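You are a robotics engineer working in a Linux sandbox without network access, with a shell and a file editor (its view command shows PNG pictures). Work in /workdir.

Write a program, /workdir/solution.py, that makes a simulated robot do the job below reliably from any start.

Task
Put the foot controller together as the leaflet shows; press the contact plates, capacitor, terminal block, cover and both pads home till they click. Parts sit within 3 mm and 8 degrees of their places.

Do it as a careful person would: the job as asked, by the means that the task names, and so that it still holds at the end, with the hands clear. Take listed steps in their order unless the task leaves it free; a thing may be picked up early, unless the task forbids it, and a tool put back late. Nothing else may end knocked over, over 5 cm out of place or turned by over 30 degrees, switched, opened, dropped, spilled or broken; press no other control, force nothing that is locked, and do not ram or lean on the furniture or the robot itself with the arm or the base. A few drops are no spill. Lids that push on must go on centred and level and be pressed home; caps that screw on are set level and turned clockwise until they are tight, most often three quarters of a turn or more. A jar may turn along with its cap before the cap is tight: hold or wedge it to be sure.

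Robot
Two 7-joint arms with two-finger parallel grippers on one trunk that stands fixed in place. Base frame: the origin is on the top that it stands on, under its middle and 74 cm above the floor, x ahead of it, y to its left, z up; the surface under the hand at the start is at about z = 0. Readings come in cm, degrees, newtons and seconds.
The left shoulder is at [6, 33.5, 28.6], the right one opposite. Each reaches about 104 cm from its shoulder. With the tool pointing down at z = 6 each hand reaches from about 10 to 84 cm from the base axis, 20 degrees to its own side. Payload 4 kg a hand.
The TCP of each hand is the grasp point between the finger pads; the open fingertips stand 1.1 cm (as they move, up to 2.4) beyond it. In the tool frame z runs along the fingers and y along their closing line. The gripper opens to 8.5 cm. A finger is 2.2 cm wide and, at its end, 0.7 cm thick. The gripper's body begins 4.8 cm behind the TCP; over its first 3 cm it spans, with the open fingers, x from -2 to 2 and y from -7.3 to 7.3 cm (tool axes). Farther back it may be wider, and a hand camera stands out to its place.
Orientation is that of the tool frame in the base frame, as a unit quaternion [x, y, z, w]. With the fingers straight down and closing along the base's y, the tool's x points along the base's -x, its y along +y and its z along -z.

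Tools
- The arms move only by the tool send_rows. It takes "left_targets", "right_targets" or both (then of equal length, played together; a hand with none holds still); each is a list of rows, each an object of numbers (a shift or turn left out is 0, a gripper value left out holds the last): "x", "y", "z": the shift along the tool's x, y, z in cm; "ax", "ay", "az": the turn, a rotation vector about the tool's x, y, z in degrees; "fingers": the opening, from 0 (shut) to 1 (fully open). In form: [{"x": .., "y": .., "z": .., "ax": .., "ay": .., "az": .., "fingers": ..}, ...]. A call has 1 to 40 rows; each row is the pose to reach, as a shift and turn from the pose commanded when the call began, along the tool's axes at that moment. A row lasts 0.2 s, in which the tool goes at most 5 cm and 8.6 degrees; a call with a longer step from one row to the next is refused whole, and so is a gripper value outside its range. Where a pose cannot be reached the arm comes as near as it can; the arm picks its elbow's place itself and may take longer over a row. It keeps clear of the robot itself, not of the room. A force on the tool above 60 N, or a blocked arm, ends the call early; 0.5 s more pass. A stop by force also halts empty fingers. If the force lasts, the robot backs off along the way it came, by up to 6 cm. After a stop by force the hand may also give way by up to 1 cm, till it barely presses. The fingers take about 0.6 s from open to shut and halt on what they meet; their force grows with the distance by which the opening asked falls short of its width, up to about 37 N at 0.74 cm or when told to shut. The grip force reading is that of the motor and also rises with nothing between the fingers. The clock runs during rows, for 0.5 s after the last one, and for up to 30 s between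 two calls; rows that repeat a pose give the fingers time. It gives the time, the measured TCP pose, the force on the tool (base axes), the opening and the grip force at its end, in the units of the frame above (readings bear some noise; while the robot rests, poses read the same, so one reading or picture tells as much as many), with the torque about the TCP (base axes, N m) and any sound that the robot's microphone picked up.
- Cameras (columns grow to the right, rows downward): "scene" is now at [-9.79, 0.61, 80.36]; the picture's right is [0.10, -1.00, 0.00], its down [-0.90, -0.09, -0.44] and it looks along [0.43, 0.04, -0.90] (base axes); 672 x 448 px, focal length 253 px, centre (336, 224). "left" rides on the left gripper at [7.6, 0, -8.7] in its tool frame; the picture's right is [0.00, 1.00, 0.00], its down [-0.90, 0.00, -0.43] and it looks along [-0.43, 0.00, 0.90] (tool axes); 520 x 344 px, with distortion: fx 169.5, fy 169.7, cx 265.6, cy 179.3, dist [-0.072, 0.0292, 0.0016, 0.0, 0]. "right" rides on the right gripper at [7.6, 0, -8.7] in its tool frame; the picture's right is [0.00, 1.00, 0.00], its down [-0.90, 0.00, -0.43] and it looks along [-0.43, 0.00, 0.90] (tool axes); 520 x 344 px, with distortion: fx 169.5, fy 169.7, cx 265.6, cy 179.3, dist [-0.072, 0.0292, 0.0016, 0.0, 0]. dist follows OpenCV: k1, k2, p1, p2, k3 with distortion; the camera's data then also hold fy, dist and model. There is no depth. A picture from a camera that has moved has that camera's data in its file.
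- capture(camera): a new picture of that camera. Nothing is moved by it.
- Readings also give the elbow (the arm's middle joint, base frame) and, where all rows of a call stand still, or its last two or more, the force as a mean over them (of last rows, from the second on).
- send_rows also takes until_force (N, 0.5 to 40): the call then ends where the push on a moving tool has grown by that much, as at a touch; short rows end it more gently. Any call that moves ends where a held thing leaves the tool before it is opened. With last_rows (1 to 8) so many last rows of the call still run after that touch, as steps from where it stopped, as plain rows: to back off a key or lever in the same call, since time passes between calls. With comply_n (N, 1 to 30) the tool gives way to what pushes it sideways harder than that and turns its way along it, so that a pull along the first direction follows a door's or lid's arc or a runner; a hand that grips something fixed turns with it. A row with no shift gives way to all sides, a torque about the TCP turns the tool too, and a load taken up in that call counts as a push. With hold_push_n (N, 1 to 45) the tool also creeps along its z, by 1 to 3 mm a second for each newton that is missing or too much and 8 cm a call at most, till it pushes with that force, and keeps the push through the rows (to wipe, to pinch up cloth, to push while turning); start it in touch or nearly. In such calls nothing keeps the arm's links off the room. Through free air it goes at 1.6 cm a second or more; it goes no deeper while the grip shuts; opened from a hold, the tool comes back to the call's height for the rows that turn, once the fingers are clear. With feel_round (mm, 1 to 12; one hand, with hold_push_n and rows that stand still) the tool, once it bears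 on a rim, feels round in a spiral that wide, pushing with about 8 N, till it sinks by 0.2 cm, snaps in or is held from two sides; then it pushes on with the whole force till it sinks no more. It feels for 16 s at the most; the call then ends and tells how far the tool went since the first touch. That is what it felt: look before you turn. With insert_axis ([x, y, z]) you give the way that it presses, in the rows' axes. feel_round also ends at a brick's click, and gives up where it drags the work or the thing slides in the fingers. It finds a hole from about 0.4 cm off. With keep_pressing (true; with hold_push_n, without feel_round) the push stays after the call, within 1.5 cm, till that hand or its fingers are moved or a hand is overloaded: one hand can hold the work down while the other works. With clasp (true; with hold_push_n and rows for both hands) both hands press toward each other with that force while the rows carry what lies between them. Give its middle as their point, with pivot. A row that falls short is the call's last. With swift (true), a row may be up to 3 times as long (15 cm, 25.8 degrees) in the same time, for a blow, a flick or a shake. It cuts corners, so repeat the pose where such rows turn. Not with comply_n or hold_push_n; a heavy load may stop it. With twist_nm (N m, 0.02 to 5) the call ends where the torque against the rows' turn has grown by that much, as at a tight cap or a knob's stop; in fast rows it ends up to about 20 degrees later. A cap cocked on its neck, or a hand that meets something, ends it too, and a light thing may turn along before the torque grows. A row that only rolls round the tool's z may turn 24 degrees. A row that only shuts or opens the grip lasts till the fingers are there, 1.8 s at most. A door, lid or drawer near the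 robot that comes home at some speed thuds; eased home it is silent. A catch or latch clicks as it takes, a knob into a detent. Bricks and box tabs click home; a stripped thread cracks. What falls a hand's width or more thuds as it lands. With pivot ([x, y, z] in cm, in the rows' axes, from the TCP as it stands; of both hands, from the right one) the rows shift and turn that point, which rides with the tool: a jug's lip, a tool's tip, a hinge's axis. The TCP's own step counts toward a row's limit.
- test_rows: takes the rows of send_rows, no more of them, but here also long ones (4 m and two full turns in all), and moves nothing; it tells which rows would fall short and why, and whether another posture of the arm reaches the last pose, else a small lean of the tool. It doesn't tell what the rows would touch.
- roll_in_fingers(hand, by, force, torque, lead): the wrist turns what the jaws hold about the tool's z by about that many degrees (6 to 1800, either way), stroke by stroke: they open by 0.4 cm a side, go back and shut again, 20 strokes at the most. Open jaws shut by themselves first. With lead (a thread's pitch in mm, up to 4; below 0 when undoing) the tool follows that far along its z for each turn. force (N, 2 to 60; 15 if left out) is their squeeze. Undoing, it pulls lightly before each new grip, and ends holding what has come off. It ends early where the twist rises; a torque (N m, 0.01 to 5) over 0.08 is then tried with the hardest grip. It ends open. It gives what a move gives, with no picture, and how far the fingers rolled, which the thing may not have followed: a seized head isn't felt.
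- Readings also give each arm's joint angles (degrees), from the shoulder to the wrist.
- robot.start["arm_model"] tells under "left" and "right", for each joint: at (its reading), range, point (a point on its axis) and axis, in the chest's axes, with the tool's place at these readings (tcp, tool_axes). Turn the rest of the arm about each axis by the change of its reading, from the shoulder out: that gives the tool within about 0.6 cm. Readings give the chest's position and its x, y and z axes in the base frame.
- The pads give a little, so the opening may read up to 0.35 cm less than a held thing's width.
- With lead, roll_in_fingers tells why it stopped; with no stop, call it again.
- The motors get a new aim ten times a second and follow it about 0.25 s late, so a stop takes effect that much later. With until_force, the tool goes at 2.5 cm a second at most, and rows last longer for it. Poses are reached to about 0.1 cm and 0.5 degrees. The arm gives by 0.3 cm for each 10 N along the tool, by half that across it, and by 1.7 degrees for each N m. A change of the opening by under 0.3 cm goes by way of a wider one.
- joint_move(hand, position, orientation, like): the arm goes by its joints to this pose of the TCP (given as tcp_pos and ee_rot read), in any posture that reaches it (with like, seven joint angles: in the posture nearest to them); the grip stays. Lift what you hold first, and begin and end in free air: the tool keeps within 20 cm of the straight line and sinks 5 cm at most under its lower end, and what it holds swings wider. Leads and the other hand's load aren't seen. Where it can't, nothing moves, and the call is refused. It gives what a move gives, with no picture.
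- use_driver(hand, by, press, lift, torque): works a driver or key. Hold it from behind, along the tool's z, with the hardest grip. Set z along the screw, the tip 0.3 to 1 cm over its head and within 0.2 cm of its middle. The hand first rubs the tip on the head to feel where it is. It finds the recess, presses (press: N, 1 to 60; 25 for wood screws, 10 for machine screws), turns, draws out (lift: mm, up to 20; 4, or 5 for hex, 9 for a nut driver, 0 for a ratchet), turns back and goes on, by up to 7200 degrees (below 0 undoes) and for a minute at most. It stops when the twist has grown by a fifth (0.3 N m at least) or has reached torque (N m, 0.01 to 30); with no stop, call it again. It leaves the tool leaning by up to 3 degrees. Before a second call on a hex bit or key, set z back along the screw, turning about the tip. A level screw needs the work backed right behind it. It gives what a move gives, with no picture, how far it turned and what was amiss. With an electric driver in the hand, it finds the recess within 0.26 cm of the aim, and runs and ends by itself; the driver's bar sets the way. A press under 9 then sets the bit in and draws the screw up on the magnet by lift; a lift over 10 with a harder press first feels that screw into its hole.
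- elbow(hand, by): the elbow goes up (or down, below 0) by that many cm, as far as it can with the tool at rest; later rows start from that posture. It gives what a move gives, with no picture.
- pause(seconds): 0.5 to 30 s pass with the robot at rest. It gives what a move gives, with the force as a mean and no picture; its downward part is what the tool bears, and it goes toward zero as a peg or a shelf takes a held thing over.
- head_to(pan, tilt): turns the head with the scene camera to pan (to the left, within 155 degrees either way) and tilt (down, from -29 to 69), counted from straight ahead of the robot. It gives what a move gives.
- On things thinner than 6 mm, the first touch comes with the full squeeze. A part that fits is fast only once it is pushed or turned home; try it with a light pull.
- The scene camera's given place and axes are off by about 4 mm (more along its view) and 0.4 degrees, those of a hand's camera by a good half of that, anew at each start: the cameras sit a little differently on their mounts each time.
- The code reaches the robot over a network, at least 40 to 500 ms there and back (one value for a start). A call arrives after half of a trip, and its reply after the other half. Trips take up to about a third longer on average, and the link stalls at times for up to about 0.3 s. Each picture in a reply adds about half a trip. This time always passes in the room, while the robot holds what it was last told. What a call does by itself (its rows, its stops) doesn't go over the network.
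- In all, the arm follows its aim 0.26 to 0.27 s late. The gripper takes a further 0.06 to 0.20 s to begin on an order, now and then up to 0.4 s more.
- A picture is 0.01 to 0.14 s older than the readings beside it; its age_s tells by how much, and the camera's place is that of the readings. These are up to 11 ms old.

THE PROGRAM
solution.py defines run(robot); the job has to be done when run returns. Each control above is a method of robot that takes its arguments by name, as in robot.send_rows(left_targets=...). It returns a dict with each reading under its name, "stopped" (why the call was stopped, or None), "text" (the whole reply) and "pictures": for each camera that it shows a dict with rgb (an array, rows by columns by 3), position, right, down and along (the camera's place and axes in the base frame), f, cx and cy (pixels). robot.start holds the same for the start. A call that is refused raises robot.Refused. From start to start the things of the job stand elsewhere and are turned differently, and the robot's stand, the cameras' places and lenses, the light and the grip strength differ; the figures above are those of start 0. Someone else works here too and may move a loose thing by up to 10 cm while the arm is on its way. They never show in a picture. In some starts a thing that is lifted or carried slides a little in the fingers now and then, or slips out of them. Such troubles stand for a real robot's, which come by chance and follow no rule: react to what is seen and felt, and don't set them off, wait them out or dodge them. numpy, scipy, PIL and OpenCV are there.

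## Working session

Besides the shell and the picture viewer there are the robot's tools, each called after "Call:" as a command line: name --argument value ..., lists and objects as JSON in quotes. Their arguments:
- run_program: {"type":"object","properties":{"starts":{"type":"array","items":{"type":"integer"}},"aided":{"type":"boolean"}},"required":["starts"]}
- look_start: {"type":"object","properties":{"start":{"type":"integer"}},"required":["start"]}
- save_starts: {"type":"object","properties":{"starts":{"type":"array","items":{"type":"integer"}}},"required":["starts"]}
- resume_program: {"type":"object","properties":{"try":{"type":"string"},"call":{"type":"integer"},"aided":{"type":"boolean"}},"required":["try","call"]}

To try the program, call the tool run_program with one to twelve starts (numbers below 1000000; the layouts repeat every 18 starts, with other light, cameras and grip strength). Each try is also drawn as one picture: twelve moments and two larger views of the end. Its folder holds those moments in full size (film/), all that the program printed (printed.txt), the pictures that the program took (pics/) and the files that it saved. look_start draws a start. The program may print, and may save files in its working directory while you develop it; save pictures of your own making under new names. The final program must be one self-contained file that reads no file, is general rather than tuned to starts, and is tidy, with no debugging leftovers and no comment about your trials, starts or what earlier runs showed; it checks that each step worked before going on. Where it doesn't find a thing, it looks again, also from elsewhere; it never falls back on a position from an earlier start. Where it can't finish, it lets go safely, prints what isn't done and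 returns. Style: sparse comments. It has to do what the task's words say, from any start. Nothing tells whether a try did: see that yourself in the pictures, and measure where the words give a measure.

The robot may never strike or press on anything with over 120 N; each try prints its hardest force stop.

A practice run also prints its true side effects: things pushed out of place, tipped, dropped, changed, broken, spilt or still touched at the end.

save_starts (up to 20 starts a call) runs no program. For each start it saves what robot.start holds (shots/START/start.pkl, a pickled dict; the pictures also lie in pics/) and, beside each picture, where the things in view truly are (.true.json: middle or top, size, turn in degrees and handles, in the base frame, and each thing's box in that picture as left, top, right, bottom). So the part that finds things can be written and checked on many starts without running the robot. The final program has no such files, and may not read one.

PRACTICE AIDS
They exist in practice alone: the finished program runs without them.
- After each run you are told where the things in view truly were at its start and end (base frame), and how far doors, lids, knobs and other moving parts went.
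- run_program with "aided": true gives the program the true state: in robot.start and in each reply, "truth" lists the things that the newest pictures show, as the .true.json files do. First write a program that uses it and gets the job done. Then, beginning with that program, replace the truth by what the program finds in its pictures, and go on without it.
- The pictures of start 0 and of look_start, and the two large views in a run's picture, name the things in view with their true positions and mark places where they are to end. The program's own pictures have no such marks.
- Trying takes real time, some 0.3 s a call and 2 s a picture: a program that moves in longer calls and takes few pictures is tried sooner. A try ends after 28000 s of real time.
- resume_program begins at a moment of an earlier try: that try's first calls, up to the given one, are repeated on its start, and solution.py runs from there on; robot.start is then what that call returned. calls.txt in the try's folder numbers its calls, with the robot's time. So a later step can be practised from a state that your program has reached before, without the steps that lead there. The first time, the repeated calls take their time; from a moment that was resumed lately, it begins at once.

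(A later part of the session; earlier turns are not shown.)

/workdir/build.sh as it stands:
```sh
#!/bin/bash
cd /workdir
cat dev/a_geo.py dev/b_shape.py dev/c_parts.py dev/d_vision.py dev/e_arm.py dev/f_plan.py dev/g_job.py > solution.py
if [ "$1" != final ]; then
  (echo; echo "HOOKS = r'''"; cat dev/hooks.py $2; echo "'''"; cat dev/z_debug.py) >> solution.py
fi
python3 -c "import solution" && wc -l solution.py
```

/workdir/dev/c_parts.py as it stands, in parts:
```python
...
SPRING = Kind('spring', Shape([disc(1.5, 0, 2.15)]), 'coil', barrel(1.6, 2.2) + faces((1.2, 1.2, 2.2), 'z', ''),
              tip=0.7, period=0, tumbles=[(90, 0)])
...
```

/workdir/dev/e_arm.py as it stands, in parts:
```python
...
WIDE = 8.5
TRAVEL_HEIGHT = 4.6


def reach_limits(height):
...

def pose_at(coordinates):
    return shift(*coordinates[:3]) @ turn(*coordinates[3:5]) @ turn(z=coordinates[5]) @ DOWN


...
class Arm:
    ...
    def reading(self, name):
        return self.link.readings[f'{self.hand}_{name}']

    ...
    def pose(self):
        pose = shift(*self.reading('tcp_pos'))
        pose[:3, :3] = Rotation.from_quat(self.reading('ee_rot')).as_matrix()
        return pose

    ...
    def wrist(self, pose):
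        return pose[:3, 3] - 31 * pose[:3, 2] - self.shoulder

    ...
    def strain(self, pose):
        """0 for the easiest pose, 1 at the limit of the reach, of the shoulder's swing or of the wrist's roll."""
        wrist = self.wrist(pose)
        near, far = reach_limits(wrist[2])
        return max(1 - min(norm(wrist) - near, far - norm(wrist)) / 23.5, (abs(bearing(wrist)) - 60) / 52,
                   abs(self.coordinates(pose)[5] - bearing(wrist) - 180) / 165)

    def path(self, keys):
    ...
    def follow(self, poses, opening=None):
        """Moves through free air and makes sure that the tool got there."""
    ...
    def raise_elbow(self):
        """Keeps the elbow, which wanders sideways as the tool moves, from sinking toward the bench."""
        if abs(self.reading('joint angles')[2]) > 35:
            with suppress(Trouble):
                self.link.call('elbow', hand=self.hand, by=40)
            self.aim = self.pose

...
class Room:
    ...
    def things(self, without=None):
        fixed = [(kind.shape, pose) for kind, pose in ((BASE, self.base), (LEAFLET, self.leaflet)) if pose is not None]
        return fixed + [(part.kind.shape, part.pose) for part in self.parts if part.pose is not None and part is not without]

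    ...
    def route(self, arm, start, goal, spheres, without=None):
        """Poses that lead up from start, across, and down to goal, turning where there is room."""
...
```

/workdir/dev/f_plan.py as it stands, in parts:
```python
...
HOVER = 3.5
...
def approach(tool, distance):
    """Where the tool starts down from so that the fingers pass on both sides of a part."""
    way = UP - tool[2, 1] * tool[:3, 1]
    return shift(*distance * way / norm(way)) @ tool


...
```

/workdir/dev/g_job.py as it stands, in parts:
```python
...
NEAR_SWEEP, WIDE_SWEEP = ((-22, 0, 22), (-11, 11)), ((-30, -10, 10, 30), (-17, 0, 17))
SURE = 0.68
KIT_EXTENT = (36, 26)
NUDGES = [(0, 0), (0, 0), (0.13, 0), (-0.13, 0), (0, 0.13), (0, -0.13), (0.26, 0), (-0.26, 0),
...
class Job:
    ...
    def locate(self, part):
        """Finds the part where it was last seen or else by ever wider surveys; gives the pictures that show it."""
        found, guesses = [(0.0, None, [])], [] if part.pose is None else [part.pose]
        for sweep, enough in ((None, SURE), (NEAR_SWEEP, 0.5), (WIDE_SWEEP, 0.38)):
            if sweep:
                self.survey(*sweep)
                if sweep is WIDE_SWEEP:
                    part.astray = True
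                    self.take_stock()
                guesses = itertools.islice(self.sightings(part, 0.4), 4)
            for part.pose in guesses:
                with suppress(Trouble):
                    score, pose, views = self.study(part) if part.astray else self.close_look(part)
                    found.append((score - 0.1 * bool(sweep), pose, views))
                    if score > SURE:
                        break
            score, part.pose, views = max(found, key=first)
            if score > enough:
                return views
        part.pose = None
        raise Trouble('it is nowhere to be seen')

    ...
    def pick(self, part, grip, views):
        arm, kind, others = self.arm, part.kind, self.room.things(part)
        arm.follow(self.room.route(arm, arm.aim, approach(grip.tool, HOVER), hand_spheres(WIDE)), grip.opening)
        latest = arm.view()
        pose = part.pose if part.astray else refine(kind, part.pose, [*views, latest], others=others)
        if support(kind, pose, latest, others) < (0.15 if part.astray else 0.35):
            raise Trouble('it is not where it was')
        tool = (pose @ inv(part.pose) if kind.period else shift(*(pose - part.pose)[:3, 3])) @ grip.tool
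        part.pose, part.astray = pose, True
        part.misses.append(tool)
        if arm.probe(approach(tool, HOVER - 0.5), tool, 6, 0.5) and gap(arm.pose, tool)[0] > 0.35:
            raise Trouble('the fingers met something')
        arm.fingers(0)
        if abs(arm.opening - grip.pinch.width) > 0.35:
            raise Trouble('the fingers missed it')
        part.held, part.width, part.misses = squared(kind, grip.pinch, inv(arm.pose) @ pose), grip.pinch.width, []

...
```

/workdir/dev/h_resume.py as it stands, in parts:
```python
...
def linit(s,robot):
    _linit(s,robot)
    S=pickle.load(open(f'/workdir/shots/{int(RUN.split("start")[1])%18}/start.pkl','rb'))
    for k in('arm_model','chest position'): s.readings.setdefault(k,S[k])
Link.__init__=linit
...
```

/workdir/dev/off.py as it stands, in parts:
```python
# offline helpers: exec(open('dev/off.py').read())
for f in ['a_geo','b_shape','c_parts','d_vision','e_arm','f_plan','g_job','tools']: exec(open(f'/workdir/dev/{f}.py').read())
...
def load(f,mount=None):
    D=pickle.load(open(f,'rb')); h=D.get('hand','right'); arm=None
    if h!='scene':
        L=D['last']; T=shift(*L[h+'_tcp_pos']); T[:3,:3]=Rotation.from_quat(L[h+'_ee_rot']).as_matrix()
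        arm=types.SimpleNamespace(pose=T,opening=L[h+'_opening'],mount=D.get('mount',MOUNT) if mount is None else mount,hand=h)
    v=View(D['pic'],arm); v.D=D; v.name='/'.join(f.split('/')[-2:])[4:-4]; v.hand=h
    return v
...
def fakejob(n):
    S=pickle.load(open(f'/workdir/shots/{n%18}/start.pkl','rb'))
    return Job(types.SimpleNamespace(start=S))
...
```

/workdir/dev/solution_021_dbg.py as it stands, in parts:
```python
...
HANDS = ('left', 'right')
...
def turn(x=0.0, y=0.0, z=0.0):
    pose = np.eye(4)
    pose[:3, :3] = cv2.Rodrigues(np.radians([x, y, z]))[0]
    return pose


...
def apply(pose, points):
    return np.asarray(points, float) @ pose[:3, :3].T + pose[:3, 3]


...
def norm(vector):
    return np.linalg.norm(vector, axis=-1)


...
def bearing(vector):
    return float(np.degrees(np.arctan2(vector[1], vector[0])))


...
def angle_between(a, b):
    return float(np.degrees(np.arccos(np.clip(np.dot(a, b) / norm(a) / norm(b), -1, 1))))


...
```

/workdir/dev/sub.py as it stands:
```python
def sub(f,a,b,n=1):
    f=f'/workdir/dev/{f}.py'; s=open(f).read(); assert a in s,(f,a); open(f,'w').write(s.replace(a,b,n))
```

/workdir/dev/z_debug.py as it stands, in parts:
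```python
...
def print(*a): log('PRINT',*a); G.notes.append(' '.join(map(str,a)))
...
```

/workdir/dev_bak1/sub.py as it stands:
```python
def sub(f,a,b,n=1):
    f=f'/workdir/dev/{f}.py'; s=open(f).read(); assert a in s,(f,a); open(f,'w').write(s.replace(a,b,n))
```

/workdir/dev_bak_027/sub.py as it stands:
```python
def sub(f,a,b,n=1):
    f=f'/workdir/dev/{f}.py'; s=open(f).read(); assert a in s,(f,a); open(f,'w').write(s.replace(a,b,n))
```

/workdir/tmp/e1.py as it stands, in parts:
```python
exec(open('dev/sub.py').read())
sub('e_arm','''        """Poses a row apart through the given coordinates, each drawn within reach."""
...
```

```bash
cd /workdir && python3 - <<'E'
exec(open('dev/sub.py').read())
sub('g_job',"""        arm, kind, others = self.arm, part.kind, self.room.things(part)
        arm.follow(self.room.route(arm, arm.aim, approach(grip.tool, HOVER)""","""        arm, kind, others = self.arm, part.kind, self.room.things(part)
        part.misses.append(grip.tool)
        arm.follow(self.room.route(arm, arm.aim, approach(grip.tool, HOVER)""")
sub('g_job',"""        part.misses.append(tool)
""","")
sub('g_job',"""        for sweep, enough in ((None, SURE), (NEAR_SWEEP, 0.5), (WIDE_SWEEP, 0.38)):
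""","""        sure = 0.5 if part.astray and part.kind is SPRING else 0.68
        for sweep, enough in ((None, sure), (NEAR_SWEEP, 0.5), (WIDE_SWEEP, 0.38)):
""")
sub('g_job',"if score > SURE:","if score > sure:")
sub('g_job',"SURE = 0.68\n","")
sub('e_arm','''"""0 for the easiest pose, 1 at the limit of the reach, of the shoulder's swing or of the wrist's roll."""''','''"""0 for the easiest pose, 1 at the limit of the reach, the shoulder's swing or the wrist's bend or roll."""''')
sub('e_arm',"""(abs(bearing(wrist)) - 60) / 52,
""","""(abs(bearing(wrist)) - 60) / 52,
                   (angle_between(forearm(wrist), pose[:3, 2]) - 85) / 28,
""")
sub('e_arm','''def pose_at(coordinates):''','''def forearm(wrist):
    """The forearm's direction with the elbow up."""
    cosine = (norm(wrist) ** 2 + FOREARM ** 2 - UPPER_ARM ** 2) / (2 * FOREARM * norm(wrist))
    dip = np.arccos(np.clip(cosine, -1, 1)) - np.arcsin(wrist[2] / norm(wrist))
    return apply(turn(z=bearing(wrist)), [np.cos(dip), 0, -np.sin(dip)])


def pose_at(coordinates):''')
sub('e_arm',"TRAVEL_HEIGHT = 4.6\n","TRAVEL_HEIGHT = 4.6\nUPPER_ARM, FOREARM = 42.1, 31.4\n")
E
cat > tmp/t46.py <<'E'
exec(open('dev/off.py').read())
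job=fakejob(0); R=[]
print(job.link.readings['arm_model']['left']['range'])
for f in glob.glob('runs/031_*/v*.pkl')[::2]:
    D=pickle.load(open(f,'rb')); h=D['hand']
    if h=='scene': continue
    a=job.arms[HANDS.index(h)]; job.link.readings.update(D['last']); T=a.pose; J=a.reading('joint angles')
    if abs(J[2])<36: R.append((angle_between(forearm(a.wrist(T)),T[:3,2]),abs(J[5])))
R=np.array(R); m=R[:,0]>85; print(len(R),R.max(0),np.percentile(R[m,1]-R[m,0],[0,10,50,90,100]).round(1))
E
python3 tmp/t46.py; ./build.sh dbg dev/h_resume.py
```

```text
[[-175.0, 175.0], [-126.0, 126.0], [-175.0, 175.0], [2.0, 145.0], [-175.0, 175.0], [-117.0, 117.0], [-175.0, 175.0]]
519 [100.857 103.6  ] [2.7 3.1 4.8 6.4 6.8]
1689 solution.py
```

Call:
resume_program --try "031_start318" --call 366 --aided true

```text
start 318: the program ran to its end; ended at 2027 s after 568 calls; force stops 0; side effects: none; picture: runs/033_start318/film.png
truly, at the start (base frame, cm): porcelain block middle [23.9, 33.6, 1.3], turned -48.0 degrees; carbon rod middle [31.4, 40.5, 1.4], turned -90.0 degrees; carbon rod middle [36.4, 40.5, 1.4], turned -90.0 degrees; porcelain plate middle [39.2, 23.7, 0.4], turned -173.0 degrees; return spring middle [15.3, 3.8, 1.1], turned -98.0 degrees; plunger middle [36.7, -6.7, 1.7], turned -80.0 degrees; contact plate middle [41.4, 32.3, 1.1], turned 120.0 degrees; contact plate middle [48.3, 16.4, 1.1], turned -117.0 degrees; capacitor middle [9.7, 21.6, 1.0], turned 111.0 degrees; terminal block middle [25.6, 2.6, 0.9], turned -16.0 degrees; controller cover middle [16.9, -7.8, 2.0], turned 13.0 degrees; toe pad middle [41.5, 7.3, 0.6], turned -59.0 degrees; heel pad middle [44.7, -13.9, 0.6], turned -17.0 degrees; folded blue t-shirt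 middle [23.6, 58.5, 3.1], turned -89.0 degrees; folded blue t-shirt middle [23.9, 58.9, 1.0], turned -91.0 degrees; armature middle [39.9, -23.1, 6.7], turned -90.0 degrees
truly, at the end (base frame, cm): porcelain block middle [26.5, 20.3, 2.0], turned -90.0 degrees; porcelain plate middle [26.5, 20.3, 2.9], turned -89.0 degrees; return spring middle [26.4, 12.2, 1.8], turned -111.0 degrees; plunger middle [26.4, 12.2, 3.2], turned -14.0 degrees; contact plate middle [26.4, 23.7, 2.4], turned 90.0 degrees; contact plate middle [26.5, 16.9, 2.4], turned -90.0 degrees; capacitor middle [29.4, 12.2, 1.7], turned -90.0 degrees; terminal block middle [23.6, 12.2, 1.6], turned -90.0 degrees; controller cover middle [26.4, 17.0, 3.1], turned -90.0 degrees; toe pad middle [26.4, 12.2, 4.7], turned -60.0 degrees; heel pad middle [26.4, 18.5, 4.9], turned 90.0 degrees; top end bell middle [24.9, -65.0, 2.5], turned -90.0 degrees; folded blue t-shirt middle [23.6, 58.5, 3.1], turned -89.0 degrees; folded blue t-shirt middle [23.9, 58.9, 1.0], turned -91.0 degrees; red sock middle [27.1, 81.2, 0.7], its own corners (two of the hem, then the upper outer ends) [[13.7, 93.8, 1.5], [22.5, 74.3, 0.3], [44.6, 72.9, 0.8], [44.5, 80.4, 1.3]], the middle of its top edge [25.3, 83.5, 0.5], 100% lying open; red sock middle [27.1, 81.3, 0.2], its own corners (two of the hem, then the upper outer ends) [[13.6, 94.1, 0.5], [22.5, 74.3, 0.1], [44.7, 72.9, 0.2], [44.6, 80.6, 0.2]], the middle of its top edge [25.2, 83.6, 0.1], 100% lying open
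done 13 cpu 368 | The spring: the fingers missed it. | The spring: the fingers met something. | The spring: the fingers missed it. | The spring: the fingers missed it. | The foot controller is assembled.
```

```bash
cd /workdir && grep -E "choose|TROUBLE|study|TEST" runs/033_start318/log.txt | head -20 | cut -c1-120
```

```text
[14 696s] study spring 0.60 v3 b[ 6.26 -0.91  1.38] lean 90 ERR [-0.01  0.04 -0.12] yaw 0.0 ttilt 90
[19 737s] choose left cost 81.9 w 1.6 o 2.2 fit False lean 56>56 up 0
[26 755s] pick TROUBLE the fingers missed it
[50 803s] study spring 0.56 v7 b[ 6.23 -0.56  1.37] lean 91 ERR [ 0.04 -0.03 -0.13] yaw 0.0 ttilt 90
[55 843s] choose left cost 57.9 w 1.6 o 2.2 fit False lean 56>35 up 1
[61 857s] pick TROUBLE the fingers met something
[83 902s] study spring 0.53 v11 b[ 6.26 -0.32  1.42] lean 86 ERR [ 0.08  0.04 -0.08] yaw 0.0 ttilt 90
[84 902s] choose right cost 56.0 w 1.6 o 2.2 fit False lean 32>54 up 1
[90 941s] pick TROUBLE the fingers missed it
[108 968s] study spring 0.57 v15 b[ 6.36 -0.4   1.37] lean 89 ERR [-0.    0.04 -0.13] yaw 0.0 ttilt 90
[113 1010s] choose left cost 57.7 w 1.6 o 2.2 fit False lean 40>49 up 1
[122 1028s] pick TROUBLE the fingers missed it
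[143 1071s] study spring 0.47 v19 b[ 6.78 -0.64  1.08] lean 0 ERR [-0.04 -0.28 -0.42] yaw 0.0 ttilt 90
[181 1136s] study spring 0.40 v28 b[-32.32 -11.93   0.91] lean 59 ERR [-11.35  38.82  -0.59] yaw 0.0 ttilt 90
[202 1187s] study spring 0.27 v31 b[-31.76   3.76   1.04] lean 129 ERR [ 4.33 38.27 -0.46] yaw 0.0 ttilt 90
[219 1223s] study spring 0.19 v34 b[-32.89 -11.51   0.75] lean 90 ERR [-10.94  39.39  -0.75] yaw 0.0 ttilt 90
[300 1398s] study spring 0.22 v49 b[-32.31  -3.92   1.34] lean 41 ERR [-3.34 38.82 -0.16] yaw 0.0 ttilt 90
[318 1440s] study spring 0.20 v52 b[-32.85 -12.03   0.75] lean 90 ERR [-11.46  39.35  -0.75] yaw 0.0 ttilt 90
[335 1480s] study spring 0.33 v55 b[29.19 17.81  0.75] lean 90 ERR [ 18.42 -22.68  -0.75] yaw 0.0 ttilt 90
[349 1511s] study spring 0.41 v58 b[-32.23 -11.09   0.86] lean 162 ERR [-10.51  38.73  -0.64] yaw 0.0 ttilt 90
```

```bash
cd /workdir && python3 - <<'E'
exec(open('dev/sub.py').read())
sub('e_arm',"- 85) / 28,","- 84) / 26,")
E
./build.sh dbg
```

```text
1662 solution.py
```

Call:
run_program --starts '[304,323,324,325,326,327,328,329,330,331,332,335]' --aided true

```text
start 304: the program ran to its end; ended at 633 s after 355 calls; force stops 0; side effects: none; picture: runs/034_start304/film.png
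truly, at the start (base frame, cm): porcelain block middle [35.1, 25.8, 1.3], turned -22.0 degrees; carbon rod middle [31.4, 35.5, 1.4], turned -90.0 degrees; carbon rod middle [36.4, 35.5, 1.4], turned -90.0 degrees; porcelain plate middle [47.4, 40.3, 0.4], turned -163.0 degrees; return spring middle [39.7, -9.8, 1.1], turned -3.0 degrees; plunger middle [42.1, 16.3, 1.7], turned -46.0 degrees; contact plate middle [7.9, 20.3, 1.1], turned -71.0 degrees; contact plate middle [36.0, 14.6, 1.1], turned 88.0 degrees; capacitor middle [19.9, 31.3, 1.0], turned -134.0 degrees; terminal block middle [41.0, -5.6, 0.9], turned -38.0 degrees; controller cover middle [23.2, -7.4, 2.0], turned -26.0 degrees; toe pad middle [37.1, -17.1, 0.6], turned 79.0 degrees; heel pad middle [48.3, -21.9, 0.6], turned -79.0 degrees; controller base middle [26.4, 12.0, 1.3], turned -90.0 degrees; controller leaflet middle [60.4, 12.1, 13.3], turned -88.0 degrees; armature middle [39.9, -28.1, 6.7], turned -90.0 degrees
truly, at the end (base frame, cm): porcelain block middle [26.5, 15.2, 2.0], turned 90.0 degrees; porcelain plate middle [26.5, 15.2, 2.9], turned -90.0 degrees; plunger middle [26.4, 7.1, 3.2], turned 54.0 degrees; contact plate middle [26.5, 11.8, 2.4], turned 90.0 degrees; contact plate middle [26.5, 18.6, 2.4], turned 90.0 degrees; terminal block middle [23.5, 7.2, 1.6], turned -91.0 degrees; controller cover middle [26.4, 12.0, 3.1], turned -90.0 degrees; toe pad middle [26.4, 7.1, 4.7], turned 35.0 degrees; heel pad middle [26.4, 13.5, 4.9], turned -90.0 degrees; top end bell middle [24.9, -70.0, 2.5], turned -90.0 degrees; folded blue t-shirt middle [23.6, 53.5, 3.1], turned -89.0 degrees; red sock middle [27.1, 76.2, 0.7], its own corners (two of the hem, then the upper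 outer ends) [[13.7, 88.8, 1.5], [22.5, 69.3, 0.3], [44.6, 67.9, 0.8], [44.5, 75.4, 1.3]], the middle of its top edge [25.3, 78.5, 0.5], 100% lying open; red sock middle [27.1, 76.3, 0.2], its own corners (two of the hem, then the upper outer ends) [[13.6, 89.1, 0.5], [22.5, 69.3, 0.1], [44.7, 67.9, 0.2], [44.6, 75.6, 0.2]], the middle of its top edge [25.2, 78.6, 0.1], 100% lying open; folded blue t-shirt middle [23.9, 53.9, 1.0], turned -91.0 degrees; thrust collar middle [37.4, -50.0, 0.4], turned -90.0 degrees; bronze bush middle [31.9, -43.5, 0.9], turned -90.0 degrees
done 13 cpu 66 | The foot controller is assembled.

start 323: the program ran to its end; ended at 578 s after 358 calls; force stops 0; side effects: none; picture: runs/034_start323/film.png
truly, at the start (base frame, cm): porcelain block middle [14.5, 25.9, 1.3], turned -92.0 degrees; carbon rod middle [31.4, 36.0, 1.4], turned -90.0 degrees; carbon rod middle [36.4, 35.5, 1.4], turned -90.0 degrees; porcelain plate middle [39.3, 20.2, 0.4], turned 96.0 degrees; return spring middle [22.2, 0.0, 1.1], turned -158.0 degrees; plunger middle [42.1, 1.3, 1.7], turned 176.0 degrees; contact plate middle [28.5, 31.3, 1.1], turned -10.0 degrees; contact plate middle [42.7, 36.1, 1.1], turned -127.0 degrees; capacitor middle [45.0, 21.6, 1.0], turned 133.0 degrees; terminal block middle [15.3, 4.9, 0.9], turned -151.0 degrees; controller cover middle [20.0, -12.5, 2.0], turned -23.0 degrees; toe pad middle [40.3, 13.2, 0.6], turned 5.0 degrees; heel pad middle [38.1, -9.4, 0.6], turned 38.0 degrees; controller base middle [26.4, 12.0, 1.3], turned -90.0 degrees; controller leaflet middle [62.1, 14.1, 13.3], turned -90.0 degrees; folded blue t-shirt middle [23.6, 53.5, 3.1], turned -89.0 degrees
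truly, at the end (base frame, cm): porcelain block middle [26.4, 15.2, 2.0], turned -90.0 degrees; porcelain plate middle [26.5, 15.2, 2.9], turned 90.0 degrees; plunger middle [26.4, 7.1, 3.2], turned -145.0 degrees; contact plate middle [26.4, 11.8, 2.4], turned -91.0 degrees; contact plate middle [26.4, 18.6, 2.4], turned 90.0 degrees; capacitor middle [29.3, 7.2, 1.7], turned 90.0 degrees; terminal block middle [23.5, 7.2, 1.6], turned 90.0 degrees; controller cover middle [26.4, 12.0, 3.1], turned -90.0 degrees; toe pad middle [26.4, 7.1, 4.7], turned 33.0 degrees; heel pad middle [26.4, 13.5, 4.9], turned 90.0 degrees; top end bell middle [24.9, -70.0, 2.5], turned -90.0 degrees; folded blue t-shirt middle [23.6, 53.5, 3.1], turned -89.0 degrees; red sock middle [27.1, 76.2, 0.7], its own corners (two of the hem, then the upper outer ends) [[13.7, 88.8, 1.5], [22.5, 69.3, 0.3], [44.6, 67.9, 0.8], [44.5, 75.4, 1.3]], the middle of its top edge [25.3, 78.5, 0.5], 100% lying open; red sock middle [27.1, 76.3, 0.2], its own corners (two of the hem, then the upper outer ends) [[13.6, 89.1, 0.5], [22.5, 69.3, 0.1], [44.7, 67.9, 0.2], [44.6, 75.6, 0.2]], the middle of its top edge [25.2, 78.6, 0.1], 100% lying open; folded blue t-shirt middle [23.9, 53.9, 1.0], turned -91.0 degrees; thrust collar middle [37.4, -50.0, 0.4], turned -90.0 degrees
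done 13 cpu 68 | The foot controller is assembled.

start 324: the program ran to its end; ended at 622 s after 368 calls; force stops 0; side effects: none; picture: runs/034_start324/film.png
truly, at the start (base frame, cm): porcelain block middle [16.2, 16.2, 1.3], turned -111.0 degrees; carbon rod middle [31.4, 35.5, 1.4], turned -90.0 degrees; carbon rod middle [36.4, 35.5, 1.4], turned -90.0 degrees; porcelain plate middle [42.1, 28.7, 0.4], turned 19.0 degrees; return spring middle [42.6, 5.4, 1.1], turned -77.0 degrees; plunger middle [40.9, 0.4, 1.7], turned -98.0 degrees; contact plate middle [34.4, 4.3, 1.1], turned 62.0 degrees; contact plate middle [34.3, 24.1, 1.1], turned -110.0 degrees; capacitor middle [45.8, 11.3, 1.0], turned 121.0 degrees; terminal block middle [25.5, 25.3, 0.9], turned -52.0 degrees; controller cover middle [19.5, -9.7, 2.0], turned 101.0 degrees; toe pad middle [44.0, -9.1, 0.6], turned -74.0 degrees; heel pad middle [31.8, -12.2, 0.6], turned 14.0 degrees; controller leaflet middle [59.9, 10.8, 13.3], turned -89.0 degrees; controller base middle [26.4, 12.0, 1.3], turned -90.0 degrees; folded blue t-shirt middle [23.6, 53.5, 3.1], turned -89.0 degrees
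truly, at the end (base frame, cm): capacitor middle [29.3, 7.2, 1.7], turned 90.0 degrees; terminal block middle [23.5, 7.2, 1.6], turned -90.0 degrees; controller cover middle [26.4, 12.0, 3.1], turned -90.0 degrees; toe pad middle [26.5, 7.3, 4.7], turned -19.0 degrees; heel pad middle [26.4, 13.5, 4.9], turned 90.0 degrees; top end bell middle [24.9, -70.0, 2.5], turned -90.0 degrees; folded blue t-shirt middle [23.6, 53.5, 3.1], turned -89.0 degrees; red sock middle [27.1, 76.2, 0.7], its own corners (two of the hem, then the upper outer ends) [[13.7, 88.8, 1.5], [22.5, 69.3, 0.3], [44.6, 67.9, 0.8], [44.5, 75.4, 1.3]], the middle of its top edge [25.3, 78.5, 0.5], 100% lying open; red sock middle [27.1, 76.3, 0.2], its own corners (two of the hem, then the upper outer ends) [[13.6, 89.1, 0.5], [22.5, 69.3, 0.1], [44.7, 67.9, 0.2], [44.6, 75.6, 0.2]], the middle of its top edge [25.2, 78.6, 0.1], 100% lying open; folded blue t-shirt middle [23.9, 53.9, 1.0], turned -91.0 degrees; bronze bush middle [31.9, -43.5, 0.9], turned -90.0 degrees; stud sleeve middle [39.9, -41.1, 4.5], turned -90.0 degrees; new gear middle [24.4, -94.5, 0.8], turned -90.0 degrees; motor leaflet middle [59.3, -54.5, 13.3], turned -90.0 degrees; scrap tray middle [37.4, -93.5, 1.1], turned -88.0 degrees; studded end bell middle [22.4, -38.5, 6.0], turned -90.0 degrees
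done 13 cpu 65 | The foot controller is assembled.

start 325: the program ran to its end; ended at 647 s after 380 calls; force stops 0; side effects: none; picture: runs/034_start325/film.png
truly, at the start (base frame, cm): porcelain block middle [41.6, 26.7, 1.3], turned 14.0 degrees; carbon rod middle [31.4, 35.5, 1.4], turned -90.0 degrees; carbon rod middle [36.4, 35.5, 1.4], turned -90.0 degrees; porcelain plate middle [42.8, 35.3, 0.4], turned -87.0 degrees; return spring middle [12.7, 2.6, 1.1], turned 132.0 degrees; plunger middle [32.1, 25.1, 1.7], turned 61.0 degrees; contact plate middle [13.3, 15.3, 1.1], turned -55.0 degrees; contact plate middle [20.4, 33.8, 1.1], turned -75.0 degrees; capacitor middle [33.6, -17.6, 1.0], turned 123.0 degrees; terminal block middle [44.6, 19.5, 0.9], turned -28.0 degrees; controller cover middle [18.5, -12.7, 2.0], turned 176.0 degrees; toe pad middle [20.4, -2.0, 0.6], turned 108.0 degrees; heel pad middle [35.0, -5.9, 0.6], turned -14.0 degrees; controller leaflet middle [59.1, 4.0, 13.3], turned -85.0 degrees; controller base middle [26.4, 12.0, 1.3], turned -90.0 degrees; folded blue t-shirt middle [23.6, 53.5, 3.1], turned -89.0 degrees
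truly, at the end (base frame, cm): porcelain block middle [26.5, 15.1, 2.0], turned 90.0 degrees; porcelain plate middle [26.5, 15.1, 2.9], turned 91.0 degrees; plunger middle [26.5, 7.2, 3.2], turned 148.0 degrees; contact plate middle [26.5, 18.5, 2.4], turned -89.0 degrees; contact plate middle [26.5, 11.7, 2.4], turned -90.0 degrees; capacitor middle [29.4, 7.2, 1.7], turned 90.0 degrees; terminal block middle [23.6, 7.2, 1.6], turned -89.0 degrees; controller cover middle [26.5, 12.0, 3.1], turned -90.0 degrees; toe pad middle [26.5, 7.2, 4.7], turned 97.0 degrees; heel pad middle [26.5, 13.5, 4.9], turned 90.0 degrees; top end bell middle [24.9, -70.0, 2.5], turned -90.0 degrees; folded blue t-shirt middle [23.6, 53.5, 3.1], turned -89.0 degrees; red sock middle [27.1, 76.2, 0.7], its own corners (two of the hem, then the upper outer ends) [[13.8, 88.8, 1.5], [22.6, 69.3, 0.3], [44.6, 67.9, 0.8], [44.6, 75.4, 1.3]], the middle of its top edge [25.3, 78.4, 0.5], 100% lying open; red sock middle [27.1, 76.3, 0.2], its own corners (two of the hem, then the upper outer ends) [[13.6, 89.1, 0.5], [22.5, 69.3, 0.1], [44.7, 67.9, 0.2], [44.6, 75.6, 0.2]], the middle of its top edge [25.3, 78.6, 0.1], 100% lying open; folded blue t-shirt middle [23.9, 53.9, 1.0], turned -91.0 degrees; thrust collar middle [37.4, -50.0, 0.4], turned -90.0 degrees
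done 13 cpu 67 | The foot controller is assembled.

start 326: the program ran to its end; ended at 654 s after 353 calls; force stops 0; side effects: none; picture: runs/034_start326/film.png
truly, at the start (base frame, cm): porcelain block middle [11.3, 20.5, 1.3], turned 93.0 degrees; carbon rod middle [31.4, 35.5, 1.4], turned -90.0 degrees; carbon rod middle [36.4, 35.5, 1.4], turned -90.0 degrees; porcelain plate middle [16.2, 10.8, 0.4], turned -23.0 degrees; return spring middle [40.0, 15.5, 1.1], turned 93.0 degrees; plunger middle [44.7, -9.7, 1.7], turned 150.0 degrees; contact plate middle [37.5, -3.4, 1.1], turned 108.0 degrees; contact plate middle [35.3, 15.4, 1.1], turned 61.0 degrees; capacitor middle [8.7, 5.3, 1.0], turned -166.0 degrees; terminal block middle [34.6, 23.6, 0.9], turned -120.0 degrees; controller cover middle [24.3, -13.7, 2.0], turned 20.0 degrees; toe pad middle [44.5, 7.5, 0.6], turned 137.0 degrees; heel pad middle [36.6, 9.3, 0.6], turned 172.0 degrees; controller leaflet middle [60.0, 9.3, 13.3], turned -90.0 degrees; armature middle [39.9, -28.1, 6.7], turned -90.0 degrees; controller base middle [26.4, 12.0, 1.3], turned -90.0 degrees
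truly, at the end (base frame, cm): porcelain block middle [26.4, 15.2, 2.0], turned 90.0 degrees; porcelain plate middle [26.5, 15.3, 2.9], turned -90.0 degrees; plunger middle [26.4, 7.2, 3.2], turned -142.0 degrees; contact plate middle [26.4, 18.6, 2.4], turned 90.0 degrees; contact plate middle [26.4, 11.8, 2.4], turned 90.0 degrees; terminal block middle [23.5, 7.2, 1.6], turned -89.0 degrees; controller cover middle [26.4, 12.0, 3.1], turned -90.0 degrees; toe pad middle [26.4, 7.2, 4.7], turned -172.0 degrees; heel pad middle [26.4, 13.5, 4.9], turned -90.0 degrees; top end bell middle [24.9, -70.0, 2.5], turned -90.0 degrees; folded blue t-shirt middle [23.6, 53.5, 3.1], turned -89.0 degrees; red sock middle [27.1, 76.2, 0.7], its own corners (two of the hem, then the upper outer ends) [[13.8, 88.8, 1.5], [22.6, 69.3, 0.3], [44.6, 67.9, 0.8], [44.6, 75.4, 1.3]], the middle of its top edge [25.3, 78.4, 0.5], 100% lying open; red sock middle [27.1, 76.3, 0.2], its own corners (two of the hem, then the upper outer ends) [[13.6, 89.1, 0.5], [22.5, 69.3, 0.1], [44.7, 67.9, 0.2], [44.6, 75.6, 0.2]], the middle of its top edge [25.3, 78.6, 0.1], 100% lying open; folded blue t-shirt middle [23.9, 53.9, 1.0], turned -91.0 degrees; thrust collar middle [37.4, -50.0, 0.4], turned -90.0 degrees; bronze bush middle [31.9, -43.5, 0.9], turned -90.0 degrees
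done 13 cpu 65 | The foot controller is assembled.

start 327: the program ran to its end; ended at 507 s after 298 calls; force stops 0; side effects: none; picture: runs/034_start327/film.png
truly, at the start (base frame, cm): porcelain block middle [52.4, 60.4, 1.3], turned 37.0 degrees; carbon rod middle [75.6, 52.4, 1.4], turned -135.0 degrees; carbon rod middle [79.1, 48.9, 1.4], turned -135.0 degrees; porcelain plate middle [79.8, 37.3, 0.4], turned -71.0 degrees; return spring middle [33.9, 42.9, 1.1], turned -112.0 degrees; plunger middle [71.5, 39.7, 1.7], turned 143.0 degrees; contact plate middle [66.1, 51.7, 1.1], turned -53.0 degrees; contact plate middle [71.8, 45.3, 1.1], turned 34.0 degrees; capacitor middle [60.8, 53.2, 1.0], turned -59.0 degrees; terminal block middle [75.4, 31.7, 0.9], turned -91.0 degrees; controller cover middle [36.8, 27.5, 2.0], turned -44.0 degrees; toe pad middle [41.3, 45.3, 0.6], turned 100.0 degrees; heel pad middle [53.4, 23.5, 0.6], turned -3.0 degrees; armature middle [36.6, 1.4, 6.7], turned -135.0 degrees; stud sleeve middle [31.5, -3.7, 4.5], turned -135.0 degrees; oil ring middle [33.2, 9.3, 0.4], turned -135.0 degrees
truly, at the end (base frame, cm): plunger middle [52.0, 36.0, 3.2], turned 75.0 degrees; controller cover middle [55.5, 39.3, 3.1], turned -135.0 degrees; toe pad middle [52.0, 36.0, 4.7], turned 125.0 degrees; heel pad middle [56.5, 40.3, 4.9], turned 46.0 degrees; stud sleeve middle [31.5, -3.7, 4.5], turned -135.0 degrees; stud sleeve middle [27.4, -7.8, 4.5], turned -135.0 degrees; armature middle [36.6, 1.4, 6.7], turned -135.0 degrees; motor leaflet middle [31.7, -31.0, 13.3], turned -135.0 degrees; bronze bush middle [24.0, 0.1, 0.9], turned -135.0 degrees; bronze bush middle [20.1, -3.8, 0.9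], turned -135.0 degrees; oil ring middle [28.4, 4.5, 0.4], turned -135.0 degrees; studded end bell middle [16.9, 6.4, 6.0], turned -135.0 degrees; field ring middle [25.7, 14.6, 2.6], turned -135.0 degrees; thrust collar middle [19.4, -12.3, 0.4], turned -135.0 degrees; oil ring middle [33.2, 9.3, 0.4], turned -135.0 degrees
done 13 cpu 57 | The foot controller is assembled.

start 328: the program ran to its end; ended at 629 s after 325 calls; force stops 0; side effects: none; picture: runs/034_start328/film.png
truly, at the start (base frame, cm): porcelain block middle [44.9, 47.6, 1.3], turned -151.0 degrees; carbon rod middle [75.6, 52.4, 1.4], turned -135.0 degrees; carbon rod middle [79.1, 48.9, 1.4], turned -135.0 degrees; porcelain plate middle [63.3, 54.4, 0.4], turned -134.0 degrees; return spring middle [63.1, 27.0, 1.1], turned 54.0 degrees; plunger middle [48.9, -1.5, 1.7], turned -130.0 degrees; contact plate middle [59.4, 63.2, 1.1], turned 110.0 degrees; contact plate middle [54.7, 19.6, 1.1], turned 32.0 degrees; capacitor middle [66.1, 34.3, 1.0], turned 108.0 degrees; terminal block middle [50.4, 7.5, 0.9], turned 117.0 degrees; controller cover middle [39.5, 27.2, 2.0], turned 129.0 degrees; toe pad middle [43.8, 4.9, 0.6], turned -50.0 degrees; heel pad middle [72.9, 39.2, 0.6], turned -51.0 degrees; armature middle [36.6, 1.4, 6.7], turned -135.0 degrees; stud sleeve middle [31.5, -3.7, 4.5], turned -135.0 degrees; stud sleeve middle [27.4, -7.8, 4.5], turned -135.0 degrees
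truly, at the end (base frame, cm): controller cover middle [55.4, 39.3, 3.1], turned -135.0 degrees; toe pad middle [51.9, 35.9, 4.7], turned -22.0 degrees; heel pad middle [56.4, 40.4, 4.9], turned 45.0 degrees; stud sleeve middle [31.5, -3.7, 4.5], turned -135.0 degrees; stud sleeve middle [27.4, -7.8, 4.5], turned -135.0 degrees; motor leaflet middle [31.7, -31.0, 13.3], turned -135.0 degrees; armature middle [36.6, 1.4, 6.7], turned -135.0 degrees; bronze bush middle [24.0, 0.1, 0.9], turned -135.0 degrees; bronze bush middle [20.1, -3.8, 0.9], turned -135.0 degrees; oil ring middle [28.4, 4.5, 0.4], turned -135.0 degrees; studded end bell middle [16.9, 6.4, 6.0], turned -135.0 degrees; field ring middle [25.7, 14.6, 2.6], turned -135.0 degrees; thrust collar middle [19.4, -12.3, 0.4], turned -135.0 degrees; oil ring middle [33.2, 9.3, 0.4], turned -135.0 degrees
done 13 cpu 68 | The spring: the fingers missed it. | The foot controller is assembled.

start 329: the program ran to its end; ended at 514 s after 326 calls; force stops 0; side effects: none; picture: runs/034_start329/film.png
truly, at the start (base frame, cm): porcelain block middle [60.8, 27.5, 1.3], turned 172.0 degrees; carbon rod middle [75.6, 52.4, 1.4], turned -135.0 degrees; carbon rod middle [79.1, 48.9, 1.4], turned -135.0 degrees; porcelain plate middle [87.5, 47.8, 0.4], turned -89.0 degrees; return spring middle [44.5, 26.5, 1.1], turned -156.0 degrees; plunger middle [45.4, 4.6, 1.7], turned 145.0 degrees; contact plate middle [59.1, 57.4, 1.1], turned 39.0 degrees; contact plate middle [77.9, 40.5, 1.1], turned -97.0 degrees; capacitor middle [70.5, 40.8, 1.0], turned -70.0 degrees; terminal block middle [45.9, 19.8, 0.9], turned 148.0 degrees; controller cover middle [34.5, 36.5, 2.0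], turned -58.0 degrees; toe pad middle [37.7, 17.8, 0.6], turned -154.0 degrees; heel pad middle [51.3, 24.6, 0.6], turned -175.0 degrees; armature middle [36.6, 1.4, 6.7], turned -135.0 degrees; stud sleeve middle [31.5, -3.7, 4.5], turned -135.0 degrees; stud sleeve middle [27.4, -7.8, 4.5], turned -135.0 degrees
truly, at the end (base frame, cm): controller cover middle [55.5, 39.3, 3.1], turned -135.0 degrees; toe pad middle [52.1, 35.9, 4.7], turned -38.0 degrees; heel pad middle [56.5, 40.3, 4.9], turned -135.0 degrees; stud sleeve middle [31.5, -3.7, 4.5], turned -135.0 degrees; stud sleeve middle [27.4, -7.8, 4.5], turned -135.0 degrees; armature middle [36.6, 1.4, 6.7], turned -135.0 degrees; motor leaflet middle [31.7, -31.0, 13.3], turned -135.0 degrees; bronze bush middle [24.0, 0.1, 0.9], turned -135.0 degrees; bronze bush middle [20.1, -3.8, 0.9], turned -135.0 degrees; oil ring middle [28.4, 4.5, 0.4], turned -135.0 degrees; studded end bell middle [16.9, 6.4, 6.0], turned -135.0 degrees; field ring middle [25.7, 14.6, 2.6], turned -135.0 degrees; thrust collar middle [19.4, -12.3, 0.4], turned -135.0 degrees; oil ring middle [33.2, 9.3, 0.4], turned -135.0 degrees
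done 13 cpu 65 | The foot controller is assembled.

start 330: the program ran to its end; ended at 742 s after 387 calls; force stops 0; side effects: none; picture: runs/034_start330/film.png
truly, at the start (base frame, cm): porcelain block middle [4.8, 18.9, 1.3], turned -93.0 degrees; carbon rod middle [31.4, 35.5, 1.4], turned -90.0 degrees; carbon rod middle [36.4, 35.5, 1.4], turned -90.0 degrees; porcelain plate middle [47.5, 34.4, 0.4], turned -111.0 degrees; return spring middle [41.1, 9.4, 1.1], turned -121.0 degrees; plunger middle [14.2, 5.5, 1.7], turned 98.0 degrees; contact plate middle [42.5, 28.5, 1.1], turned 1.0 degrees; contact plate middle [39.7, 20.7, 1.1], turned 53.0 degrees; capacitor middle [14.1, 20.6, 1.0], turned 99.0 degrees; terminal block middle [23.1, -4.6, 0.9], turned -11.0 degrees; controller cover middle [19.2, -11.9, 2.0], turned -178.0 degrees; toe pad middle [34.8, -2.5, 0.6], turned 152.0 degrees; heel pad middle [33.6, -9.2, 0.6], turned 175.0 degrees; controller leaflet middle [59.9, 6.0, 13.3], turned -96.0 degrees; armature middle [39.9, -28.1, 6.7], turned -90.0 degrees; folded blue t-shirt middle [23.6, 53.5, 3.1], turned -89.0 degrees
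truly, at the end (base frame, cm): porcelain block middle [26.4, 15.2, 2.0], turned -90.0 degrees; porcelain plate middle [26.4, 15.3, 2.9], turned 90.0 degrees; plunger middle [26.4, 7.1, 3.2], turned 121.0 degrees; contact plate middle [26.4, 11.8, 2.4], turned -90.0 degrees; contact plate middle [26.4, 18.6, 2.4], turned 90.0 degrees; capacitor middle [29.2, 7.2, 1.7], turned 90.0 degrees; terminal block middle [23.4, 7.2, 1.6], turned -90.0 degrees; controller cover middle [26.4, 12.0, 3.1], turned -90.0 degrees; toe pad middle [26.4, 7.1, 4.7], turned 134.0 degrees; heel pad middle [26.4, 13.5, 4.9], turned -90.0 degrees; top end bell middle [24.9, -70.0, 2.5], turned -90.0 degrees; folded blue t-shirt middle [23.6, 53.5, 3.1], turned -89.0 degrees; red sock middle [27.1, 76.2, 0.7], its own corners (two of the hem, then the upper outer ends) [[13.8, 88.8, 1.5], [22.6, 69.3, 0.3], [44.6, 67.9, 0.8], [44.6, 75.4, 1.3]], the middle of its top edge [25.3, 78.4, 0.5], 100% lying open; red sock middle [27.1, 76.3, 0.2], its own corners (two of the hem, then the upper outer ends) [[13.6, 89.1, 0.5], [22.5, 69.3, 0.1], [44.7, 67.9, 0.2], [44.6, 75.6, 0.2]], the middle of its top edge [25.3, 78.6, 0.1], 100% lying open; folded blue t-shirt middle [23.9, 53.9, 1.0], turned -91.0 degrees; bronze bush middle [31.9, -43.5, 0.9], turned -90.0 degrees
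done 13 cpu 72 | The foot controller is assembled.

start 331: the program ran to its end; ended at 524 s after 316 calls; force stops 0; side effects: none; picture: runs/034_start331/film.png
truly, at the start (base frame, cm): porcelain block middle [50.1, 66.8, 1.3], turned -101.0 degrees; carbon rod middle [75.6, 52.4, 1.4], turned -135.0 degrees; carbon rod middle [79.1, 48.9, 1.4], turned -135.0 degrees; porcelain plate middle [42.2, 44.0, 0.4], turned -78.0 degrees; return spring middle [41.1, 16.0, 1.1], turned 80.0 degrees; plunger middle [49.9, 19.6, 1.7], turned 27.0 degrees; contact plate middle [52.8, 56.5, 1.1], turned 180.0 degrees; contact plate middle [58.8, 29.7, 1.1], turned 78.0 degrees; capacitor middle [47.8, 12.0, 1.0], turned -175.0 degrees; terminal block middle [49.2, 1.6, 0.9], turned 12.0 degrees; controller cover middle [40.4, 31.4, 2.0], turned -42.0 degrees; toe pad middle [44.0, 8.2, 0.6], turned 53.0 degrees; heel pad middle [70.5, 34.4, 0.6], turned 79.0 degrees; armature middle [36.6, 1.4, 6.7], turned -135.0 degrees; stud sleeve middle [31.5, -3.7, 4.5], turned -135.0 degrees; oil ring middle [33.2, 9.3, 0.4], turned -135.0 degrees
truly, at the end (base frame, cm): controller cover middle [55.4, 39.3, 3.1], turned -135.0 degrees; toe pad middle [52.1, 36.0, 4.7], turned 88.0 degrees; heel pad middle [56.5, 40.4, 4.9], turned 45.0 degrees; stud sleeve middle [31.5, -3.7, 4.5], turned -135.0 degrees; stud sleeve middle [27.4, -7.8, 4.5], turned -135.0 degrees; armature middle [36.6, 1.4, 6.7], turned -135.0 degrees; motor leaflet middle [31.7, -31.0, 13.3], turned -135.0 degrees; bronze bush middle [24.0, 0.1, 0.9], turned -135.0 degrees; bronze bush middle [20.1, -3.8, 0.9], turned -135.0 degrees; oil ring middle [28.4, 4.5, 0.4],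 turned -135.0 degrees; studded end bell middle [16.9, 6.4, 6.0], turned -135.0 degrees; field ring middle [25.7, 14.6, 2.6], turned -135.0 degrees; thrust collar middle [19.4, -12.3, 0.4], turned -135.0 degrees; oil ring middle [33.2, 9.3, 0.4], turned -135.0 degrees
done 13 cpu 58 | The foot controller is assembled.

start 332: the program ran to its end; ended at 763 s after 357 calls; force stops 0; side effects: none; picture: runs/034_start332/film.png
truly, at the start (base frame, cm): porcelain block middle [24.9, 31.4, 1.3], turned 35.0 degrees; carbon rod middle [31.4, 40.5, 1.4], turned -90.0 degrees; carbon rod middle [36.4, 40.5, 1.4], turned -90.0 degrees; porcelain plate middle [44.0, 44.7, 0.4], turned -90.0 degrees; return spring middle [11.3, 24.4, 1.1], turned 26.0 degrees; plunger middle [33.8, -13.0, 1.7], turned -108.0 degrees; contact plate middle [17.0, 10.6, 1.1], turned 97.0 degrees; contact plate middle [34.6, 32.6, 1.1], turned 20.0 degrees; capacitor middle [25.4, 39.1, 1.0], turned -101.0 degrees; terminal block middle [41.1, 0.6, 0.9], turned -143.0 degrees; controller cover middle [18.8, -4.5, 2.0], turned 103.0 degrees; toe pad middle [42.4, 6.4, 0.6], turned 34.0 degrees; heel pad middle [49.5, -13.5, 0.6], turned 124.0 degrees; controller base middle [26.4, 17.0, 1.3], turned -90.0 degrees; controller leaflet middle [60.7, 15.3, 13.3], turned -88.0 degrees; armature middle [39.9, -23.1, 6.7], turned -90.0 degrees
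truly, at the end (base frame, cm): plunger middle [26.5, 12.2, 3.2], turned -31.0 degrees; controller cover middle [26.4, 17.0, 3.1], turned -90.0 degrees; toe pad middle [26.5, 12.2, 4.7], turned 39.0 degrees; heel pad middle [26.4, 18.5, 4.9], turned 89.0 degrees; top end bell middle [24.9, -65.0, 2.5], turned -90.0 degrees; folded blue t-shirt middle [23.6, 58.5, 3.1], turned -89.0 degrees; folded blue t-shirt middle [23.9, 58.9, 1.0], turned -91.0 degrees; red sock middle [27.1, 81.2, 0.7], its own corners (two of the hem, then the upper outer ends) [[13.8, 93.8, 1.5], [22.6, 74.3, 0.3], [44.6, 72.9, 0.8], [44.6, 80.4, 1.3]], the middle of its top edge [25.3, 83.4, 0.5], 100% lying open; red sock middle [27.1, 81.3, 0.2], its own corners (two of the hem, then the upper outer ends) [[13.6, 94.1, 0.5], [22.5, 74.3, 0.1], [44.7, 72.9, 0.2], [44.6, 80.6, 0.2]], the middle of its top edge [25.3, 83.6, 0.1], 100% lying open; new gear middle [24.4, -89.5, 0.8], turned -90.0 degrees; scrap tray middle [37.4, -88.5, 1.1], turned -88.0 degrees; thrust collar middle [37.4, -45.0, 0.4], turned -90.0 degrees
done 13 cpu 65 | The foot controller is assembled.

start 335: the program ran to its end; ended at 486 s after 325 calls; force stops 0; side effects: none; picture: runs/034_start335/film.png
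truly, at the start (base frame, cm): porcelain block middle [53.2, 61.9, 1.3], turned 135.0 degrees; carbon rod middle [75.3, 51.9, 1.4], turned -136.0 degrees; carbon rod middle [79.1, 48.9, 1.4], turned -135.0 degrees; porcelain plate middle [45.9, 47.5, 0.4], turned 72.0 degrees; return spring middle [65.8, 49.7, 1.1], turned 105.0 degrees; plunger middle [62.5, 26.2, 1.7], turned -152.0 degrees; contact plate middle [61.0, 68.1, 1.1], turned 138.0 degrees; contact plate middle [68.4, 37.0, 1.1], turned 82.0 degrees; capacitor middle [59.6, 51.3, 1.0], turned -142.0 degrees; controller cover middle [39.6, 29.0, 2.0], turned -26.0 degrees; toe pad middle [29.3, 22.6, 0.6], turned 77.0 degrees; heel pad middle [50.5, 17.0, 0.6], turned 5.0 degrees; armature middle [36.6, 1.4, 6.7], turned -135.0 degrees; stud sleeve middle [31.5, -3.7, 4.5], turned -135.0 degrees; oil ring middle [33.2, 9.3, 0.4], turned -135.0 degrees; oil ring middle [28.4, 4.5, 0.4], turned -135.0 degrees
truly, at the end (base frame, cm): plunger middle [52.1, 35.9, 3.2], turned -73.0 degrees; controller cover middle [55.4, 39.3, 3.1], turned -135.0 degrees; toe pad middle [52.1, 35.9, 4.7], turned 153.0 degrees; heel pad middle [56.5, 40.4, 4.9], turned 45.0 degrees; stud sleeve middle [31.5, -3.7, 4.5], turned -135.0 degrees; stud sleeve middle [27.4, -7.8, 4.5], turned -135.0 degrees; motor leaflet middle [31.7, -31.0, 13.3], turned -135.0 degrees; armature middle [36.6, 1.4, 6.7], turned -135.0 degrees; bronze bush middle [24.0, 0.1, 0.9], turned -135.0 degrees; bronze bush middle [20.1, -3.8, 0.9], turned -135.0 degrees; oil ring middle [28.4, 4.5, 0.4], turned -135.0 degrees; studded end bell middle [16.9, 6.4, 6.0], turned -135.0 degrees; field ring middle [25.7, 14.6, 2.6], turned -135.0 degrees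; thrust collar middle [19.4, -12.3, 0.4], turned -135.0 degrees; oil ring middle [33.2, 9.3, 0.4], turned -135.0 degrees
done 13 cpu 63 | The foot controller is assembled.
```

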